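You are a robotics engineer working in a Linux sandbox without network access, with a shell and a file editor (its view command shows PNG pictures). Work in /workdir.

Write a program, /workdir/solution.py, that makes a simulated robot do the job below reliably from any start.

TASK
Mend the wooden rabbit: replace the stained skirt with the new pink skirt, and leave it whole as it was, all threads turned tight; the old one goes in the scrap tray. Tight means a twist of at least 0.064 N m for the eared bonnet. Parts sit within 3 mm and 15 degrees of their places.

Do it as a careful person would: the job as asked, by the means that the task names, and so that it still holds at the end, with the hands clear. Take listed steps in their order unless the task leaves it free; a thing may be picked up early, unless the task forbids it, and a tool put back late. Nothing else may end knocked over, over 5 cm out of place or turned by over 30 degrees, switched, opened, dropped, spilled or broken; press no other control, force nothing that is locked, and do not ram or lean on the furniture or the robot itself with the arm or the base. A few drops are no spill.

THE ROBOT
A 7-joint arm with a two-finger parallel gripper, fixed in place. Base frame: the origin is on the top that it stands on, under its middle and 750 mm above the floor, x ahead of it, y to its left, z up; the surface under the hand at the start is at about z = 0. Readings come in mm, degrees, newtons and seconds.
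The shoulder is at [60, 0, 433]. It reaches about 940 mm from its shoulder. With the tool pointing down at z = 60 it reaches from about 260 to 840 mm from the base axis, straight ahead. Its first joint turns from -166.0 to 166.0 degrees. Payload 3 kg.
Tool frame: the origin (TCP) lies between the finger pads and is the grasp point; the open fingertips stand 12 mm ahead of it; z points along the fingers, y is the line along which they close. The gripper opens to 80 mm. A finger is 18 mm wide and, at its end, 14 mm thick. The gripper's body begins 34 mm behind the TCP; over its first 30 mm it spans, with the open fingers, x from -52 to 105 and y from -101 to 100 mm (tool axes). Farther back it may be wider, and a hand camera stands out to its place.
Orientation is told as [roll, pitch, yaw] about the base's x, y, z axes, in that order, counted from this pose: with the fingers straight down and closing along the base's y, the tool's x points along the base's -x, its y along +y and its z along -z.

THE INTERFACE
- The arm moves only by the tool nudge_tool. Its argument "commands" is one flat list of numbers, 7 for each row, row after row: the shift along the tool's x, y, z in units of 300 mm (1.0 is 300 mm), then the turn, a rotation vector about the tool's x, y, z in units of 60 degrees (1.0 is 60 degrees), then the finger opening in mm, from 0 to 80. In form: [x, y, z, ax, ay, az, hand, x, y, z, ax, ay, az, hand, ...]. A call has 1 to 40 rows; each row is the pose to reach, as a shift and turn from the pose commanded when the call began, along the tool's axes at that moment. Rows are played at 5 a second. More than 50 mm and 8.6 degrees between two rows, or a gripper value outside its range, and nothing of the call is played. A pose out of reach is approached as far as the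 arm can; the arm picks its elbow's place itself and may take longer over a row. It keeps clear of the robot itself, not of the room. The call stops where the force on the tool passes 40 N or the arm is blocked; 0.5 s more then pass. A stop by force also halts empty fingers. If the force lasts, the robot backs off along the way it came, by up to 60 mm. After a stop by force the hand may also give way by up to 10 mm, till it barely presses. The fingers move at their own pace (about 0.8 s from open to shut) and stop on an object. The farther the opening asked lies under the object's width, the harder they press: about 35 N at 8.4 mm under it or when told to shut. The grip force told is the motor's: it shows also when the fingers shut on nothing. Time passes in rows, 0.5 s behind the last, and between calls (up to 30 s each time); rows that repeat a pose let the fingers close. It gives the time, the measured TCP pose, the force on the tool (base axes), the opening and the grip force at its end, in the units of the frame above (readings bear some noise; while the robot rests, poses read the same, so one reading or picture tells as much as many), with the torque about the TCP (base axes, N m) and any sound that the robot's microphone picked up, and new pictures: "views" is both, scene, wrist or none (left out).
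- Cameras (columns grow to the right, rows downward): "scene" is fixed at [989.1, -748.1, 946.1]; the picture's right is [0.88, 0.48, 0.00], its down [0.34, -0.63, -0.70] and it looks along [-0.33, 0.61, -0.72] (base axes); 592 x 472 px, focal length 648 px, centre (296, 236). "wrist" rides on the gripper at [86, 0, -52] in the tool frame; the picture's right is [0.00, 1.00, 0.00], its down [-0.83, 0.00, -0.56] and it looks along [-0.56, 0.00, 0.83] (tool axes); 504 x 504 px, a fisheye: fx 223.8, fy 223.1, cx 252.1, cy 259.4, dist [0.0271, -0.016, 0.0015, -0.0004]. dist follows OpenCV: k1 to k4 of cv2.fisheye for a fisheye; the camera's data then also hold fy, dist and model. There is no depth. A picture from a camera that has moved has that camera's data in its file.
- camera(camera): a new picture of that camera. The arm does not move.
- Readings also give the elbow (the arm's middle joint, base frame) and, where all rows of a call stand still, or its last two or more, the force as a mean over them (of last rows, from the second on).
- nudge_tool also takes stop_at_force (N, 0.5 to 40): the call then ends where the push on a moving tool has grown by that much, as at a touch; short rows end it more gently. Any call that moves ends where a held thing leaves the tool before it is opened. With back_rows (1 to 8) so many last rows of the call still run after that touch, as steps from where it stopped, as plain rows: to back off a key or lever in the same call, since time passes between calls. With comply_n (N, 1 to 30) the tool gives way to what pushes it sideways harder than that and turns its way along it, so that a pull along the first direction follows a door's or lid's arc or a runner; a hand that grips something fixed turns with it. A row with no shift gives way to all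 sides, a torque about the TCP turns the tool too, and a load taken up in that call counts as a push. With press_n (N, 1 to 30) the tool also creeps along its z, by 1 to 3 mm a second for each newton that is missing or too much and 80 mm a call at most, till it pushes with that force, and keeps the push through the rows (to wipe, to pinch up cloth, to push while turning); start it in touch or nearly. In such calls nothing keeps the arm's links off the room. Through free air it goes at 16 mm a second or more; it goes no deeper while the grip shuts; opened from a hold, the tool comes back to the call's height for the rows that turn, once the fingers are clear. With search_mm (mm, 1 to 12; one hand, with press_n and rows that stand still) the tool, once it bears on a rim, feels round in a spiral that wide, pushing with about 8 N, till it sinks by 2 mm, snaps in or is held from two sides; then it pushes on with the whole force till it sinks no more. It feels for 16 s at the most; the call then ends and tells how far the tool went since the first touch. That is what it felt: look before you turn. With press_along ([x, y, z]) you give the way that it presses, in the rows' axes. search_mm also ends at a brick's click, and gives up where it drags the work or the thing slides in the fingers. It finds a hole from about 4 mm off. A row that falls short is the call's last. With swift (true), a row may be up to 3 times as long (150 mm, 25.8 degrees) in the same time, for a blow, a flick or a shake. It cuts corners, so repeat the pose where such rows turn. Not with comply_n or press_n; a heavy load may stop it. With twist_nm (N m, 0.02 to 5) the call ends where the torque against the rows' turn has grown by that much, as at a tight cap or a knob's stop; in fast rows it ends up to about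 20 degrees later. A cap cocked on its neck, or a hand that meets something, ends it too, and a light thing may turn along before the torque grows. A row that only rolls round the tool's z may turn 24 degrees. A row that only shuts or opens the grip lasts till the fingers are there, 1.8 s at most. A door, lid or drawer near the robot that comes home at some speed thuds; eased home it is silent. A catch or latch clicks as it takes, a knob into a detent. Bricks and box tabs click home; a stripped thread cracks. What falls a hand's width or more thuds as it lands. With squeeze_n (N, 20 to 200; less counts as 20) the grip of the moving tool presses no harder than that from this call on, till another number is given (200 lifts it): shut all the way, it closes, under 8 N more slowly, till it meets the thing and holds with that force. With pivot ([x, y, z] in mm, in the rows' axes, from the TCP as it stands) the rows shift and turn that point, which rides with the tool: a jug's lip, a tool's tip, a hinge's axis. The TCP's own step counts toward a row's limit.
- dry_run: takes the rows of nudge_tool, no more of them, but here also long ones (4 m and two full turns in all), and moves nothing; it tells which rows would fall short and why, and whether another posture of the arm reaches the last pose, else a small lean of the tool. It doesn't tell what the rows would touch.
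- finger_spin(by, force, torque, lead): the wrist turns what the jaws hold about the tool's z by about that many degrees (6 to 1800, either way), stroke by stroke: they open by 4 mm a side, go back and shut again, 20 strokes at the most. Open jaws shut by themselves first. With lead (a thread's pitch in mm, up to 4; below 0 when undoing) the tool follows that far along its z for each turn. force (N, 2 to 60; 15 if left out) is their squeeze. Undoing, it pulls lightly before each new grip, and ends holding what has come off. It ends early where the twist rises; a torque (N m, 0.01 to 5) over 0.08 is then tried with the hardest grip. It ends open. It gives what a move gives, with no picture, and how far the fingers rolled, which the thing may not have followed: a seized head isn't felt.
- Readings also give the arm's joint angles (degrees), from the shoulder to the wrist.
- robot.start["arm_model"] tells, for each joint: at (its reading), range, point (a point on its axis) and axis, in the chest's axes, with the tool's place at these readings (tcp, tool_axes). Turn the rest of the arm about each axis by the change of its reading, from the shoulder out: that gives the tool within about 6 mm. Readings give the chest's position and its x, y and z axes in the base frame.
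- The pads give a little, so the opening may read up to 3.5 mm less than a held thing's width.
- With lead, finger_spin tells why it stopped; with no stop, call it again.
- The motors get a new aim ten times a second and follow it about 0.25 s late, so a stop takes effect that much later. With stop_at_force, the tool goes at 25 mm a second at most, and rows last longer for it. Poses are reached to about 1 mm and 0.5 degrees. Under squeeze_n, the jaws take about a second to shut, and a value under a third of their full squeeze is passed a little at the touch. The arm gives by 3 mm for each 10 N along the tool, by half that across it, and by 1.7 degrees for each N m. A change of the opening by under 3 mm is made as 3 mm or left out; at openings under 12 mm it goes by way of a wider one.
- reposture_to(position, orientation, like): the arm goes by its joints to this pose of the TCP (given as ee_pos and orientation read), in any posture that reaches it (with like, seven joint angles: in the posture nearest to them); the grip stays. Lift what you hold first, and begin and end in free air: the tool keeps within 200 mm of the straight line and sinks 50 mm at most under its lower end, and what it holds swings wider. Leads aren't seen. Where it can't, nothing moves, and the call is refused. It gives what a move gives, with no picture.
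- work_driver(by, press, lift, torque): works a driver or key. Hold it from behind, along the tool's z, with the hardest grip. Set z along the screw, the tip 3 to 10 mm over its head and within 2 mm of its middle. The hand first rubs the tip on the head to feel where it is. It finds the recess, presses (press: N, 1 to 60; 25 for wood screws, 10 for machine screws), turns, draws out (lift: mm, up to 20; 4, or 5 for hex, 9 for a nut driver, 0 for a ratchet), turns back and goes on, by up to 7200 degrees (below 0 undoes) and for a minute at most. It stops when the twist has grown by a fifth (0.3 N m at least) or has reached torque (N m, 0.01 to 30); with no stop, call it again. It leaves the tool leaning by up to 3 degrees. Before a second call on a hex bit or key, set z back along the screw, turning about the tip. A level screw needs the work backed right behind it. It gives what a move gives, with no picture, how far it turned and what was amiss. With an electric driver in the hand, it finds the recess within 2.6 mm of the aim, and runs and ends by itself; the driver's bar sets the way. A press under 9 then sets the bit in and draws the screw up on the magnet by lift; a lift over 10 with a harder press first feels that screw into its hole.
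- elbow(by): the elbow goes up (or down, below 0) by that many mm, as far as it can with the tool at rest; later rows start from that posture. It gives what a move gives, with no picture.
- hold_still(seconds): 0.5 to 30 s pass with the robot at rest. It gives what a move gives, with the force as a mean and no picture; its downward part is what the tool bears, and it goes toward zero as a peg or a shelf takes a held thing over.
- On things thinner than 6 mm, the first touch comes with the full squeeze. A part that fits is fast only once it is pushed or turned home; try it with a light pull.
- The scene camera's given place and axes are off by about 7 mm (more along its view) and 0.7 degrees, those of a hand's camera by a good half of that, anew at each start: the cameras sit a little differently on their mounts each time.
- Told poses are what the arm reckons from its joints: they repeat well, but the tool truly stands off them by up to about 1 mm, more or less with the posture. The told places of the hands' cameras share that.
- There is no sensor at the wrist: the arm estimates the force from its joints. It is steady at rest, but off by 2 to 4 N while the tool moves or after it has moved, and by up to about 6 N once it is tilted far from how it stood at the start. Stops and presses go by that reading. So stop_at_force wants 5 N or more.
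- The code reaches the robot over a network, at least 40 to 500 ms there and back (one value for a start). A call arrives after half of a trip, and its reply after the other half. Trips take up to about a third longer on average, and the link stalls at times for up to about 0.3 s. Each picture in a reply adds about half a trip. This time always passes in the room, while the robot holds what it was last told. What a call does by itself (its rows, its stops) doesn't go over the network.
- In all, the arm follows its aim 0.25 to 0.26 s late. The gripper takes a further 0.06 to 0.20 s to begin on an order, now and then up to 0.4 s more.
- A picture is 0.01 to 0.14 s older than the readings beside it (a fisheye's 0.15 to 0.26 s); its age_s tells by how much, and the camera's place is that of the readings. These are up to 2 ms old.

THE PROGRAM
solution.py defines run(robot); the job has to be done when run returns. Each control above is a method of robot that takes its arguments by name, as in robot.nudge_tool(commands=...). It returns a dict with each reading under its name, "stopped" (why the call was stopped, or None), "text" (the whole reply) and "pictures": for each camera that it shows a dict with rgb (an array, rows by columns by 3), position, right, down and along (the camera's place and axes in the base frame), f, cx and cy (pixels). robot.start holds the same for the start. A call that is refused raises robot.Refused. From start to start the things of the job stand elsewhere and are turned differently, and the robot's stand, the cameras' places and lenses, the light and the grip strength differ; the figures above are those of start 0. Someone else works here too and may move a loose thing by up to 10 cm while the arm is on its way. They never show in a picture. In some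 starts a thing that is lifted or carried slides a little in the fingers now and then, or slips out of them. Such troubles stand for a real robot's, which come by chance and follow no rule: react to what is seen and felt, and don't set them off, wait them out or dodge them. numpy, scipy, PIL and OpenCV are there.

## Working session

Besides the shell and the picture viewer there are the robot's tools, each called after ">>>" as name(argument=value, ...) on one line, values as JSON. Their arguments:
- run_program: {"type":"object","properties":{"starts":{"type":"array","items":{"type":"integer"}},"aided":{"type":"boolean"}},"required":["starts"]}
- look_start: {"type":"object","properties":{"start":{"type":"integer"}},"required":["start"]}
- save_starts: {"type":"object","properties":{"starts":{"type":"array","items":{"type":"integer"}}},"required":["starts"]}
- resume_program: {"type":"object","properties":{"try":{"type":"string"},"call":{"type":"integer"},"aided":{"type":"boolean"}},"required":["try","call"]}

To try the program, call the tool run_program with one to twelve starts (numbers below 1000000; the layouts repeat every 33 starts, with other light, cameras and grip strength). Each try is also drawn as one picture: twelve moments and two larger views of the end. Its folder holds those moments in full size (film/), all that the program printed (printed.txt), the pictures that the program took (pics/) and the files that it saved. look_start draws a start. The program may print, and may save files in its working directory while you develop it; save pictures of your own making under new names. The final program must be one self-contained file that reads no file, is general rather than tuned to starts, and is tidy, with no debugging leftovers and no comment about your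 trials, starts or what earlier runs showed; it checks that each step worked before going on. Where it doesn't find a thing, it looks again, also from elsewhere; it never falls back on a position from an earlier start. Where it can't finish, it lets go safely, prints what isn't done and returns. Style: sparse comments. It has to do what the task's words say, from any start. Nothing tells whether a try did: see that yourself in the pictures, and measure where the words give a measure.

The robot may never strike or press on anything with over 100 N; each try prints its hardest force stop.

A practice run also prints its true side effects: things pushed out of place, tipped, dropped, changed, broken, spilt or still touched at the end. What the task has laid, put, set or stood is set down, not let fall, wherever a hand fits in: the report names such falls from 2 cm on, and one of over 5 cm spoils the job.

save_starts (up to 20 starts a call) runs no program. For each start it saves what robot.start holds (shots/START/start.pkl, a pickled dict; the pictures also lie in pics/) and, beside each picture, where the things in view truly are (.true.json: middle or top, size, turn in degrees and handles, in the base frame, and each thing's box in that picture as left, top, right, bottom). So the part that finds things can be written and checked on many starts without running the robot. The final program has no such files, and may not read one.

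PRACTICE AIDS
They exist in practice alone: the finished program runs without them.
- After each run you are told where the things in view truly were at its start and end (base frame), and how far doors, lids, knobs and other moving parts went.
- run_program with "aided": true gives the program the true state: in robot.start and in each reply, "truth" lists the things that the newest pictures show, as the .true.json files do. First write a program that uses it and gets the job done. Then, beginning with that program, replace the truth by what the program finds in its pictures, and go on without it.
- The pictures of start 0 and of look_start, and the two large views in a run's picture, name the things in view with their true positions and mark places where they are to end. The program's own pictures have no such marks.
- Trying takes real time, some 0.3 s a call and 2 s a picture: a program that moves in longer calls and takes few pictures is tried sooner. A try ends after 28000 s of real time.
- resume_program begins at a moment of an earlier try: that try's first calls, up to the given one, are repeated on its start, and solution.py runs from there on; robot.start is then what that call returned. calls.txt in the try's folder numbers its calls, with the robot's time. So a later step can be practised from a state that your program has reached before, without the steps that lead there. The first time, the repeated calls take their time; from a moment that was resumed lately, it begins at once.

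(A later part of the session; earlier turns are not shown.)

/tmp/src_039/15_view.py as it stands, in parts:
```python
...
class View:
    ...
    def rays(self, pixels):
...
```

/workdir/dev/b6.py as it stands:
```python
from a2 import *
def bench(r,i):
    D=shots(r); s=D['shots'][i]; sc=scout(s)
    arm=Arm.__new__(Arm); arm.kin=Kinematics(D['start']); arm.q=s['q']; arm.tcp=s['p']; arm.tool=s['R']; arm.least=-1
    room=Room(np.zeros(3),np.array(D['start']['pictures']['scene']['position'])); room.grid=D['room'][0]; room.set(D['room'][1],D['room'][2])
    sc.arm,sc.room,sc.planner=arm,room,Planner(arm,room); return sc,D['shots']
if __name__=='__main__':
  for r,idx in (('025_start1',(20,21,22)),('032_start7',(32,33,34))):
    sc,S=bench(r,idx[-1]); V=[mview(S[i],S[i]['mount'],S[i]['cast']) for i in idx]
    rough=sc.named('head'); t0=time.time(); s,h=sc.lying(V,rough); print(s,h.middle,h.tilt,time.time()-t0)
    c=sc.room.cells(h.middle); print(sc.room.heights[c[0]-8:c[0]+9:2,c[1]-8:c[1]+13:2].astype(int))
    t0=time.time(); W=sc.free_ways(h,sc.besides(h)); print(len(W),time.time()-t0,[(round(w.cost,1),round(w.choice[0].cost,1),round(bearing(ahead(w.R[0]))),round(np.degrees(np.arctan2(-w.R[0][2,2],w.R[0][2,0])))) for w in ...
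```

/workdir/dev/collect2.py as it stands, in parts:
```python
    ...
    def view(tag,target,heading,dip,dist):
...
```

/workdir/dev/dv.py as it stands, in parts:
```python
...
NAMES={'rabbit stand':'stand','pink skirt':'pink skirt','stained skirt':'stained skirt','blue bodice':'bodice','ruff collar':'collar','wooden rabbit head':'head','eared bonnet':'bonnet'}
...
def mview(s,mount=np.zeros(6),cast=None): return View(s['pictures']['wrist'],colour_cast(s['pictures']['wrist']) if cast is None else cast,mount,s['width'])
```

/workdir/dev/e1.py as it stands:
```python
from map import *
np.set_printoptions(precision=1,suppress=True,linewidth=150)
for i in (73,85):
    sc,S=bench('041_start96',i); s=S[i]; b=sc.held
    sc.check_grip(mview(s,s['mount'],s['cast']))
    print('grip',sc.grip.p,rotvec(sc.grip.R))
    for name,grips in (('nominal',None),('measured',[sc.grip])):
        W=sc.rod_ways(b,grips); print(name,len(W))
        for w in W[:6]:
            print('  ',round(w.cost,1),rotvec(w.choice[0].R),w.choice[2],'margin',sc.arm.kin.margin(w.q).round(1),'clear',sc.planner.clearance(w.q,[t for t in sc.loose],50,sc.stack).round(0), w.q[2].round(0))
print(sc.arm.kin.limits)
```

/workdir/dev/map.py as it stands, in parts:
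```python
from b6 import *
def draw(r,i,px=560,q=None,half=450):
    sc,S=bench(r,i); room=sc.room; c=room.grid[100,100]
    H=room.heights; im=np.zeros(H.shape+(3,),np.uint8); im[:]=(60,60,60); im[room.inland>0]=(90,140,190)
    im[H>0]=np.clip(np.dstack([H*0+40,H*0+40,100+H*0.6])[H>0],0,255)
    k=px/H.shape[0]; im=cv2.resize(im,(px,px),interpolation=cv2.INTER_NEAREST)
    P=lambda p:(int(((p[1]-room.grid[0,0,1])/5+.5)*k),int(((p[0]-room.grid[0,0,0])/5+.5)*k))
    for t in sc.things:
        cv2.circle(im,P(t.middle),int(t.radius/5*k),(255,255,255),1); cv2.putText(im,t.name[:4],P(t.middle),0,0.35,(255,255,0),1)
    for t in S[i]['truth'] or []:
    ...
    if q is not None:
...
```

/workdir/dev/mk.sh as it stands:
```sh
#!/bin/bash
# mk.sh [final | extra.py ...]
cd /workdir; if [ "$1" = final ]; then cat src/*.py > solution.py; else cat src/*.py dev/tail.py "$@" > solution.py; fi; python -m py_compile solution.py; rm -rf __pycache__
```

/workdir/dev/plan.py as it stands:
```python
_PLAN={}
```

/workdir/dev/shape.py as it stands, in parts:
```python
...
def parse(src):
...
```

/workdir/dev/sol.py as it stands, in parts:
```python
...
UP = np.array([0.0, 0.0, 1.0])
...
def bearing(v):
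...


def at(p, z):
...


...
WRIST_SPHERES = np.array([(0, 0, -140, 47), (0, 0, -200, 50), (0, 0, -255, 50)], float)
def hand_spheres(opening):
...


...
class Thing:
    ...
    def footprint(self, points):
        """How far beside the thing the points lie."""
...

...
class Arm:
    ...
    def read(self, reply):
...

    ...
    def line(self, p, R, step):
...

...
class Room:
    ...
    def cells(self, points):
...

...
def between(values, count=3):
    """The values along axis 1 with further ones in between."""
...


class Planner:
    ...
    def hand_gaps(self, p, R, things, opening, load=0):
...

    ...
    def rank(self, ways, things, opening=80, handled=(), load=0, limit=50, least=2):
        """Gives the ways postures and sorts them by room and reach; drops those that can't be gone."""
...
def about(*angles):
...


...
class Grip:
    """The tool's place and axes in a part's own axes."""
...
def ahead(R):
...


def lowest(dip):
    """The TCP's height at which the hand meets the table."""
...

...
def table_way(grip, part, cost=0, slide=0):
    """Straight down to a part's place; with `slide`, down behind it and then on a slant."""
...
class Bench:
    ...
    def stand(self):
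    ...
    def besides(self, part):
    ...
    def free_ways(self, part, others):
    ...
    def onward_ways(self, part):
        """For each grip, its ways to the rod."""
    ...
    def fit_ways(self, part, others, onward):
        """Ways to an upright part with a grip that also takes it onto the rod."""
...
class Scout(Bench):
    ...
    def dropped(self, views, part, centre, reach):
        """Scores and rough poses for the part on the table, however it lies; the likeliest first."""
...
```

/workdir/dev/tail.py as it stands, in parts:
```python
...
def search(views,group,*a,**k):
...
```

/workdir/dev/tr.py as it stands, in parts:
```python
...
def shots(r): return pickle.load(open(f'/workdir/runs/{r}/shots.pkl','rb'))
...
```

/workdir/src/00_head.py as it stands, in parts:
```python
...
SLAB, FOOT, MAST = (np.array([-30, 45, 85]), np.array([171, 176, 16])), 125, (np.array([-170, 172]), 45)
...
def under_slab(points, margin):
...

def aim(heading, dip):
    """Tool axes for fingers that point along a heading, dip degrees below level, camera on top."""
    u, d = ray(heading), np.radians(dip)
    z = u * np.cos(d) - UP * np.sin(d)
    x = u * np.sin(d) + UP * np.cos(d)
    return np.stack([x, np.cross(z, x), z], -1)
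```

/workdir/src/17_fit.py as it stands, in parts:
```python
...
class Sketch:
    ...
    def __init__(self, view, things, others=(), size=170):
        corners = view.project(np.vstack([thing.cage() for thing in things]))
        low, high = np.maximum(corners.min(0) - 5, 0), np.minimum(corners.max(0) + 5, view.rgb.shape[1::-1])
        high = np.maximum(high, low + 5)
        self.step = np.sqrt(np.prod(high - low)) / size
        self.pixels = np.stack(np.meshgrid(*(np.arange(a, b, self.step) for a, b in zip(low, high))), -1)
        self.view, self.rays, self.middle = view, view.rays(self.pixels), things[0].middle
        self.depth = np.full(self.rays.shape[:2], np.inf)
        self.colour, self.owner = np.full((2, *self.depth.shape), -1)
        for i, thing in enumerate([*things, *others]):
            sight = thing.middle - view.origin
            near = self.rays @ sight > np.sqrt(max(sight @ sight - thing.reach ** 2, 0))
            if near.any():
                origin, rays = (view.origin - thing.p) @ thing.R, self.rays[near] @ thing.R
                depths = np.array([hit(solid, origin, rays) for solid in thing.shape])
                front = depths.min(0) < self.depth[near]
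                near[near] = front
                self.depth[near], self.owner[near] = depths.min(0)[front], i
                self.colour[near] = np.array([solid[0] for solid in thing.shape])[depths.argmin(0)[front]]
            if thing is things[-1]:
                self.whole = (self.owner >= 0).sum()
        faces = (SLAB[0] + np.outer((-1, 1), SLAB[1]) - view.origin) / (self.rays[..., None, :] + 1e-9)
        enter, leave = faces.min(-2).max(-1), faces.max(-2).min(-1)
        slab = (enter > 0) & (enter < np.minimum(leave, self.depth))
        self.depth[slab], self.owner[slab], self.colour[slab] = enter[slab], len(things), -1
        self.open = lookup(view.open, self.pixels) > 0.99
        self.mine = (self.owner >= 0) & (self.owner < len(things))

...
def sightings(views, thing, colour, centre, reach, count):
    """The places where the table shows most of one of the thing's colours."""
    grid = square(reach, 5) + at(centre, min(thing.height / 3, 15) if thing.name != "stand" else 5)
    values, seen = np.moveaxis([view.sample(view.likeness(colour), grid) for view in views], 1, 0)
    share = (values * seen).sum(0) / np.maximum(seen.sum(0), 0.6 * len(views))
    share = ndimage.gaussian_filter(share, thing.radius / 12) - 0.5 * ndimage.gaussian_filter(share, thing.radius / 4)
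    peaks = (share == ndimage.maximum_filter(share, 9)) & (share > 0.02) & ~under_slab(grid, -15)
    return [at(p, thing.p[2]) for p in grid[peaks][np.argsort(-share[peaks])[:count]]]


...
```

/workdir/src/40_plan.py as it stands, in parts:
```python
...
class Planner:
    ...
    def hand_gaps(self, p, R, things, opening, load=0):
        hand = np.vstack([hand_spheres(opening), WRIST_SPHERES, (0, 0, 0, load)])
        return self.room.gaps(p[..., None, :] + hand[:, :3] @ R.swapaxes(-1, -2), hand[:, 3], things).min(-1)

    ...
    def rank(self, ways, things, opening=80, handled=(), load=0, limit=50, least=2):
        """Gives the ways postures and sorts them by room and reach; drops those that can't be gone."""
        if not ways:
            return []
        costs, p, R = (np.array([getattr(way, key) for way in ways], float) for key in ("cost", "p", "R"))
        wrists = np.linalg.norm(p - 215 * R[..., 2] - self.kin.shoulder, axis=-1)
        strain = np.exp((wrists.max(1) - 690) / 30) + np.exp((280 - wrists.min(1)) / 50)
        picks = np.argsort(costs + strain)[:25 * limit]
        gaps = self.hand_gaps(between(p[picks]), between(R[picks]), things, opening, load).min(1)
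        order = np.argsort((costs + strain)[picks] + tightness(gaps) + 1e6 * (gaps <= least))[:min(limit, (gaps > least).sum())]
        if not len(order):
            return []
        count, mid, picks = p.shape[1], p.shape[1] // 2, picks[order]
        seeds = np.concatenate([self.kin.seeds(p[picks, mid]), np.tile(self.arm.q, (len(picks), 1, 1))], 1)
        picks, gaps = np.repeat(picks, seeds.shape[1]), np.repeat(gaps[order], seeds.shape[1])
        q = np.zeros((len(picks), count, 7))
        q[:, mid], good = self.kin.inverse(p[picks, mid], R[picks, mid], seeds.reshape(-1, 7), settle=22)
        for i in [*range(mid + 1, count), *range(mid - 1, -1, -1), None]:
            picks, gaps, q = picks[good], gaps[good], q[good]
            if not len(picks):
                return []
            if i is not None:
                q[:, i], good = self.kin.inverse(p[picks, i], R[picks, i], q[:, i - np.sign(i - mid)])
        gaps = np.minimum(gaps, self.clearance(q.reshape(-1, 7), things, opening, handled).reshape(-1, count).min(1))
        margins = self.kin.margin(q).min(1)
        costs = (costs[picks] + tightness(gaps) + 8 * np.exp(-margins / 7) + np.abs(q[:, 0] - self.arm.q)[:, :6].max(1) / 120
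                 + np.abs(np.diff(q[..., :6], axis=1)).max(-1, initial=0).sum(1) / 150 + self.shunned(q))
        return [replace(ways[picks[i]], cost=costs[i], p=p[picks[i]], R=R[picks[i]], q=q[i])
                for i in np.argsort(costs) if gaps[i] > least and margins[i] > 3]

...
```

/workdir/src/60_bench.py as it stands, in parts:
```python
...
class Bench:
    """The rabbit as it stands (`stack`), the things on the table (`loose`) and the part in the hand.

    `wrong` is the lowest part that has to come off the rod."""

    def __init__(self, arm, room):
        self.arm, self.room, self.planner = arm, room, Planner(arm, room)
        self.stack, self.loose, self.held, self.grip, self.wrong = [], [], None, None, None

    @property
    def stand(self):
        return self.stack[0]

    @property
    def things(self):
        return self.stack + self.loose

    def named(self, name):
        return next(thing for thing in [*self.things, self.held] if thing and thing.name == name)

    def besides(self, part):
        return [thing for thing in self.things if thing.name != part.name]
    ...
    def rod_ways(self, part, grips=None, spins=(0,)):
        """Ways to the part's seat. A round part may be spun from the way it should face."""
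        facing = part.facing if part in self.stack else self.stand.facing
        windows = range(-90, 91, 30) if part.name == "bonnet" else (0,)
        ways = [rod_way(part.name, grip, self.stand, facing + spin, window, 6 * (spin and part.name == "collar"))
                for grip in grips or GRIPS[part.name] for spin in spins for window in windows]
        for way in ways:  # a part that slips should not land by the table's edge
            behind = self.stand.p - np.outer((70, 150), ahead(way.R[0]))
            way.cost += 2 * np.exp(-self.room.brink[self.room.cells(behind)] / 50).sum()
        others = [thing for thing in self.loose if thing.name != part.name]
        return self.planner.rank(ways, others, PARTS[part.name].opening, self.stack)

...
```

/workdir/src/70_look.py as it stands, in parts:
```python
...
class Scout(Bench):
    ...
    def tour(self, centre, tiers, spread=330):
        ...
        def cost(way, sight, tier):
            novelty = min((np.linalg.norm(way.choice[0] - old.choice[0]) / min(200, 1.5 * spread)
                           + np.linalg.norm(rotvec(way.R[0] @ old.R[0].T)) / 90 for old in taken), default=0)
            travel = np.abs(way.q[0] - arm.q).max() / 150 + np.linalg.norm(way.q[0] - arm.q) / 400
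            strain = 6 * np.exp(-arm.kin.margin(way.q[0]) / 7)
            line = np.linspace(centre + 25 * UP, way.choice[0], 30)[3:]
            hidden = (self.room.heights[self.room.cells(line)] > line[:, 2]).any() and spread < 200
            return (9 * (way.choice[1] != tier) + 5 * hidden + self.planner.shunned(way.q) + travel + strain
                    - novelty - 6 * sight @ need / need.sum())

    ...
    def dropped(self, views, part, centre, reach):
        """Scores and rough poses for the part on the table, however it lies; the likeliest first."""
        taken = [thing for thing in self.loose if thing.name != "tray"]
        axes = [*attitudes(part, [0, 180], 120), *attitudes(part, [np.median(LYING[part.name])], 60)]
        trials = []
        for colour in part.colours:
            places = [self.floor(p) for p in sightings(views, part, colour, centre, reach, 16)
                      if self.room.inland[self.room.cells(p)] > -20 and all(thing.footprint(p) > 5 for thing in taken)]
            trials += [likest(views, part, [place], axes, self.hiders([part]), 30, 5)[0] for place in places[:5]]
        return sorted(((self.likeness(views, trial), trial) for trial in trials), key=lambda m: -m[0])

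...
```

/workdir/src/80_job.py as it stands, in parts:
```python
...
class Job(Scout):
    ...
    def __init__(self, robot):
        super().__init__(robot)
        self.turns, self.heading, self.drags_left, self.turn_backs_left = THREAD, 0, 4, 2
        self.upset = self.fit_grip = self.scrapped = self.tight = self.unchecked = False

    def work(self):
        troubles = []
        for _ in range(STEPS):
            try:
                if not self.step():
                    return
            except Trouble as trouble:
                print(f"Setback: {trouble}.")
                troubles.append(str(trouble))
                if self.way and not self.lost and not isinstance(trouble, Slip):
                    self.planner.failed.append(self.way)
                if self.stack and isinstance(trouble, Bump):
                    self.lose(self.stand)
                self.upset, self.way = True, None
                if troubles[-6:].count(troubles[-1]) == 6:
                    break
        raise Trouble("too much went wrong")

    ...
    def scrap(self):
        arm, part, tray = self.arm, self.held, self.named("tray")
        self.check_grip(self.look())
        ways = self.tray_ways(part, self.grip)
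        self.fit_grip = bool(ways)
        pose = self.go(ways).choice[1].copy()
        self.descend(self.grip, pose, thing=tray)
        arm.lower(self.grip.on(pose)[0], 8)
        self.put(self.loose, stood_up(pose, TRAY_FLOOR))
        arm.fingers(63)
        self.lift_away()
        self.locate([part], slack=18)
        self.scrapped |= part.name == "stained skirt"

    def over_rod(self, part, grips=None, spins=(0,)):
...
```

```bash
cd /workdir; cp -r src /tmp/src_041; python - <<'E'
import re
def sub(f,a,b,n=1):
    s=open(f).read(); assert s.count(a)==n,(f,a,s.count(a)); open(f,'w').write(s.replace(a,b))
sub('src/00_head.py','''def aim(heading, dip):''','''def slab_depth(origin, rays):
    """How many of their own lengths the rays go till they meet the slab."""
    faces = (SLAB[0] + np.outer((-1, 1), SLAB[1]) - origin) / (rays[..., None, :] + 1e-9)
    enter, leave = faces.min(-2).max(-1), faces.max(-2).min(-1)
    return np.where((enter > 0) & (enter < leave), enter, np.inf)


def aim(heading, dip):''')
sub('src/17_fit.py','''        faces = (SLAB[0] + np.outer((-1, 1), SLAB[1]) - view.origin) / (self.rays[..., None, :] + 1e-9)
        enter, leave = faces.min(-2).max(-1), faces.max(-2).min(-1)
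        slab = (enter > 0) & (enter < np.minimum(leave, self.depth))
        self.depth[slab], self.owner[slab], self.colour[slab] = enter[slab], len(things), -1
''','''        depth = slab_depth(view.origin, self.rays)
        slab = depth < self.depth
        self.depth[slab], self.owner[slab], self.colour[slab] = depth[slab], len(things), -1
''')
sub('src/17_fit.py','''    share = (values * seen).sum(0)''','''    seen *= [slab_depth(view.origin, grid - view.origin) > 1 for view in views]
    share = (values * seen).sum(0)''')
sub('src/17_fit.py',"~under_slab(grid, -15)","~under_slab(grid, thing.radius - 75)")
sub('src/70_look.py','''            hidden = (self.room.heights[self.room.cells(line)] > line[:, 2]).any() and spread < 200
            return (9 * (way.choice[1] != tier) + 5 * hidden + self''','''            hidden = (self.room.heights[self.room.cells(line)] > line[:, 2]).any() or slab_depth(line[0], line[-1] - line[0]) < 1
            return (9 * (way.choice[1] != tier) + 5 * hidden * (spread < 200) + self''')
sub('src/70_look.py','''                      if self.room.inland[self.room.cells(p)] > -20 and all(thing.footprint(p) > 5 for thing in taken)]''',
'''                      if (self.room.inland[self.room.cells(p)] > -20 or under_slab(p, 15))
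                      and all(thing.footprint(p) > 5 for thing in taken)]''')
sub('src/40_plan.py','''        hand = np.vstack([hand_spheres(opening), WRIST_SPHERES, (0, 0, 0, load)])
''','''        closing = [(0, side * (opening / 2 - 10), 3, 9) for side in (-1, 1)]
        hand = np.vstack([hand_spheres(opening), closing, WRIST_SPHERES, (0, 0, 0, load)])
''')
sub('src/40_plan.py',"margins[i] > 3]","margins[i] > min(least + 1, 3)]")
sub('src/60_bench.py',"PARTS[part.name].opening, self.stack)","PARTS[part.name].opening, self.stack, least=0 if grips else 2)")
sub('src/80_job.py',"self.upset = self.fit_grip = self.scrapped = self.tight","self.upset = self.fit_grip = self.tight")
sub('src/80_job.py','''    def work(self):''','''    @property
    def scrapped(self):
        return any(part.name == "stained skirt" and self.named("tray").footprint(part.middle) < -18 for part in self.loose)

    def work(self):''')
sub('src/80_job.py','''        self.scrapped |= part.name == "stained skirt"
''','')
E
grep -n "scrapped" dev/*.py | head; cat src/15_view.py | sed -n 40,83p; sed -n 1,40p dev/tr.py
```

```text
dev/sol.py:1619:        self.upset = self.fit_grip = self.scrapped = self.tight = self.unchecked = False
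dev/sol.py:1674:        return ORDER[len(self.stack) - 1] if self.scrapped else "stained skirt"
dev/sol.py:1811:        self.scrapped |= part.name == "stained skirt"
dev/sol.py:1981:        undone += ["the stained skirt is not in the tray"] * (not self.scrapped) + ["the bonnet is not tight"] * (not self.tight)
dev/tail.py:88:_FLAGS=('heading','turns','upset','fit_grip','scrapped','tight','unchecked')
            lens = CAMERA + mount[:3] @ CAMERA_AXES
            depth = (8 - lens[0]) / np.minimum(x, -1e-3)
            ahead, aside = lens[2] + z * depth, np.abs(lens[1] + y * depth) - self.opening / 2
            finger = (ahead < 16) & (aside > -7) & (aside < 20 - np.minimum(ahead, 0))
            self.open *= ~finger & (ahead > -27) & (np.linalg.norm(pixels - self.centre, axis=-1) < 243)

    def stretch(self, angle):
        return np.polyval([*self.dist[::-1], 1], angle ** 2)

    def project(self, points, mount=None):
        d = (points - self.origin) @ self.axes.T
        if mount is not None:
            d = (d - mount[:3]) @ turn(mount[3:]).T
        if self.dist is None:
            return d[..., :2] / np.maximum(d[..., 2:], 1e-3) * self.focal + self.centre
        side = np.hypot(d[..., :1], d[..., 1:2]) + 1e-9
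        angle = np.minimum(np.arctan2(side, d[..., 2:]), 1.5)
        return d[..., :2] * (angle * self.stretch(angle) / side) * self.focal + self.centre

    def rays(self, pixels):
        xy = (pixels - self.centre) / self.focal
        if self.dist is None:
            return unit(np.concatenate([xy, np.ones_like(xy[..., :1])], -1)) @ self.axes
        bent = angle = np.linalg.norm(xy, axis=-1, keepdims=True)
        for _ in range(3):
            angle = bent / self.stretch(angle)
        return np.concatenate([unit(xy) * np.sin(angle), np.cos(angle)], -1) @ self.axes

    def likeness(self, colour):
        if colour not in self.likenesses:
            spread = 0.045 + 0.13 * np.abs(TONES[colour][:2]), 0.8 if colour in (TABLE, SLATE) else 0.35
            off = (self.tone - np.float32(TONES[colour])) / np.hstack(spread).astype(np.float32)
            self.likenesses[colour] = np.exp(-(off ** 2).sum(-1) / 2)
        return self.likenesses[colour]

    def sample(self, image, points):
        """The image's values at the points, and whether the points are in sight."""
        pixels = self.project(points)
        seen = lookup(self.open, pixels)
        return lookup(image, pixels), seen > 0.99


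def lookup(image, pixels, method=cv2.INTER_LINEAR):
    return cv2.remap(image, pixels.astype(np.float32), None, method)
from dv import *
def shots(r): return pickle.load(open(f'/workdir/runs/{r}/shots.pkl','rb'))
if __name__=='__main__':
  for r in sys.argv[1:]:
    S=shots(r); last={}; print('==',r)
    for i,s in enumerate(S['shots']):
        for t in s['truth'] or []:
            if t['name'] in('rabbit stand','eared bonnet'):
                k=(round(t['yaw']-90),tuple(t['centre'][:2]),t['foot_top_z'][0])
                if last.get(t['name'])!=k: print(i,s['n'],t['name'][:8],k)
                last[t['name']]=k
```

```bash
cd /workdir; sed -i "s/'fit_grip','scrapped',/'fit_grip',/" dev/tail.py; sed -n 84,112p dev/tail.py; python - <<'E'
def sub(f,a,b,n=1):
    s=open(f).read(); assert s.count(a)==n,(f,a,s.count(a)); open(f,'w').write(s.replace(a,b))
sub('src/80_job.py','''        return any(part.name == "stained skirt" and self.named("tray").footprint(part.middle) < -18 for part in self.loose)
''','''        return any(self.named("tray").footprint(part.middle) < -18 for part in self.loose
                   if part.name == "stained skirt" and part not in self.lost)
''')
E
dev/mk.sh dev/plan.py; cd dev; python e1.py 2>&1 | grep "measured\|nominal"
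cat > e2.py <<'E'
from map import *
np.set_printoptions(precision=1,suppress=True,linewidth=150)
sc,S=bench('041_start15',65); sc.failed=[]
V=[mview(S[i],S[i]['mount'],S[i]['cast']) for i in (63,64,65)]
b=Thing('bodice',(207,56,0),-110)
sc.loose=[t for t in sc.loose if t.name!='bodice']
G=sc.dropped(V,b,at(b.p,0),220); print([(round(s,2),t.middle) for s,t in G[:3]])
t=[t for t in S[65]['truth'] if 'bodice' in t['name']]; print(t)
b=Thing('bodice',at(t[0]['centre'],0),t[0]['yaw']-90); 
oth=sc.besides(b)
for W in (sc.fit_ways(b,oth,sc.onward_ways(b)),sc.free_ways(b,oth)):
    print(len(W),[(round(w.cost,1),round(bearing(ahead(w.R[0]))),round(np.degrees(np.arctan2(-w.R[0][2,2],w.R[0][2,0]))),w.choice[2]) for w in W[:4]])
# surveys
import glob
for r in sorted(glob.glob('/workdir/runs/041_*'))+sorted(glob.glob('/workdir/runs/039_*')):
    r=r.split('/')[-1]
    try: D=shots(r)
    except Exception as e: continue
    S=D['shots']; sc,_=bench(r,14)
    V=[mview(s,np.zeros(6),s['cast']) for s in S[:7]]
    res=[]
    for n in ('pink skirt','tray'):
        th_=Thing(n,np.zeros(3)); s=search(V,[th_],sc.stand.p,450,sc.stack)
        tt=[t for t in S[3]['truth']+S[5]['truth']+S[1]['truth'] if NAMES.get(t['name'])==n]
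        res.append((round(s,2),round(np.linalg.norm((th_.middle-tt[0]['centre'])[:2])) if tt else None))
    print(r,res)
E
python e2.py 2>&1 | tail -30
```

```text
        j=_S['job']; _pk.dump(dict(shots=[{k:([(t.name,t.p,t.R) for t in v] if k in('stack','loose') else (v and (v.name,v.p,v.R)) if k=='held' else (v and (v.p,v.R)) if k=='grip' else v) for k,v in s.items()} for s in _SHOTS],room=(j.room.grid,j.room.heights,j.room.inland>0),start=_S.get('start',robot.start),states=_STATES),open('shots.pkl','wb'))
        _log('END cpu %.0f'%_time.process_time())
STEPS=90
_STATES=[]; _RESUME=None; _HOOK=None
_FLAGS=('heading','turns','upset','fit_grip','tight','unchecked')
def _pack(j):
    t=lambda x:(x.name,x.p.copy(),x.R.copy())
    return dict(n=j.robot.n,stack=[t(x) for x in j.stack],loose=[t(x) for x in j.loose],held=j.held and t(j.held),grip=j.grip and (j.grip.p,j.grip.R),
        lost=[t(x) for x in j.lost],wrong=j.wrong and j.wrong.name,flags={k:getattr(j,k) for k in _FLAGS},arm=(j.arm.opening,j.arm.least,j.arm.mount.copy(),j.arm.p,j.arm.R))
def _unpack(j,D,n):
    s=[s for s in D['states'] if s['n']==n][0]; made={}
    def t(x):
        if x[0] not in made: made[x[0]]=Thing(x[0],x[1]); made[x[0]].R=x[2]
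        return made[x[0]]
    j.stack=[t(x) for x in s['stack']]; j.loose=[t(x) for x in s['loose']]; j.held=s['held'] and t(s['held']); j.lost=[t(x) for x in s['lost']]
    j.grip=s['grip'] and Grip(*s['grip']); j.wrong=made.get(s['wrong']); j.__dict__.update(s['flags'])
    j.arm.opening,j.arm.least,j.arm.mount,j.arm.p,j.arm.R=s['arm']
    j.room.grid=D['room'][0]; j.room.set(D['room'][1],D['room'][2])
_step=Job.step
def _step2(self):
    _STATES.append(_pack(self)); _log('  step at call',self.robot.n)
    if _HOOK:
        r=_HOOK(self)
        if r is not None: return r
    return _step(self)
Job.step=_step2
nominal 16
measured 3
nominal 15
measured 3
[(np.float64(0.1), array([147.,  96.,  19.]))]
[{'name': 'blue bodice', 'centre': [134.0, 94.0, 19.0], 'size': [55.0, 42.0, 38.0], 'yaw': -21.0, 'tilt': 0, 'foot_top_z': [0.0, 38.0]}]
0 []
0 []
Traceback (most recent call last):
  File "/workdir/dev/e2.py", line 20, in <module>
    V=[mview(s,np.zeros(6),s['cast']) for s in S[:7]]
       ~~~~~^^^^^^^^^^^^^^^^^^^^^^^^^
  File "/workdir/dev/dv.py", line 26, in mview
    def mview(s,mount=np.zeros(6),cast=None): return View(s['pictures']['wrist'],colour_cast(s['pictures']['wrist']) if cast is None else cast,mount,s['width'])
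                                                          ~~~~~~~~~~~~~^^^^^^^^^
KeyError: 'wrist'
```

```bash
cd /workdir/dev; cat > e2.py <<'E'
from map import *
np.set_printoptions(precision=1,suppress=True,linewidth=150)
sc,S=bench('041_start15',65)
sc.loose=[t for t in sc.loose if t.name!='bodice']
b=Thing('bodice',(134,94,0),-111); oth=sc.besides(b)
for dip in (22,27,33,40):
  for side in about(-10,0,10,75,90,105):
    for slide in (45,):
        g=Grip(max(28,lowest(dip))*UP,aim(side,dip)); w=table_way(g,b,0,slide)
        hg=sc.planner.hand_gaps(between(w.p[None]),between(w.R[None]),oth,72)[0]
        if hg.min()>-12:
            W=sc.planner.rank([w],oth,72)
            print(dip,side,round(bearing(ahead(w.R[0]))),hg.round(0),len(W), W and round(W[0].cost,1))
E
python e2.py 2>&1 | tail -30
```

```text
22 270 159 [22.  9.  6. -3. -2. -5. -8.] 0 []
27 270 159 [22.  8.  6. -3. -2. -5. -8.] 0 []
33 270 159 [ 23.   8.   6.  -3.  -3.  -6. -11.] 0 []
```

```bash
cd /workdir/dev; cat > e3.py <<'E'
from map import *
import glob
for r in sorted(glob.glob('/workdir/runs/04[01]_*'))+sorted(glob.glob('/workdir/runs/03[789]_*')):
    r=r.split('/')[-1]
    try: D=shots(r); S=D['shots']; sc,_=bench(r,14); assert 'scene' in S[0]['pictures']
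    except Exception as e: continue
    V=[mview(s,np.zeros(6),s['cast']) for s in S[1:8]]
    res=[]
    for n in ('pink skirt','tray'):
        th_=Thing(n,np.zeros(3)); s=search(V,[th_],sc.stand.p,450,sc.stack)
        tt=[t for k in S[1:8] for t in k['truth'] if NAMES.get(t['name'])==n]
        res.append((float(round(s,2)),round(np.linalg.norm((th_.middle-tt[0]['centre'])[:2])) if tt else None))
    print(r[1:3]+r[9:],res,end='; ')
E
timeout 550 python e3.py 2>&1 | tail -30
```

```text
4110 [(0.43, 4), (0.65, None)]; 4111 [(0.51, 2), (0.58, None)]; 4112 [(0.48, 1), (0.58, None)]; 4113 [(0.48, 5), (0.65, None)]; 4115 [(0.47, 3), (0.66, None)]; 4148 [(0.45, 4), (0.65, None)]; 4163 [(0.47, 7), (0.58, None)]; 417 [(0.49, 1), (0.67, None)]; 418 [(0.5, 3), (0.67, None)]; 4196 [(0.53, 2), (0.67, None)]; 3720 [(0.55, 3), (0.66, None)]; 3721 [(0.52, 1), (0.67, None)]; 3722 [(0.51, 3), (0.64, None)]; 3723 [(0.44, 1), (0.59, None)]; 3724 [(0.46, 5), (0.61, None)]; 3725 [(0.42, 3), (0.62, None)]; 3726 [(0.52, 2), (0.66, None)]; 3728 [(0.5, 3), (0.56, None)]; 3729 [(0.54, 1), (0.67, None)]; 3731 [(0.59, 2), (0.68, None)]; 3732 [(0.46, 5), (0.58, None)]; 3914 [(0.48, 4), (0.64, None)]; Traceback (most recent call last):
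  File "/workdir/dev/e3.py", line 10, in <module>
    th_=Thing(n,np.zeros(3)); s=search(V,[th_],sc.stand.p,450,sc.stack)
                                               ^^^^^^^^
  File "/workdir/dev/sol.py", line 1179, in stand
    return self.stack[0]
           ~~~~~~~~~~^^^
IndexError: list index out of range
```

```bash
cd /workdir; dev/mk.sh dev/throw.py dev/plan.py; cat dev/plan.py; python -c "import ast;ast.parse(open('solution.py').read())"
```

```text
_PLAN={}
```

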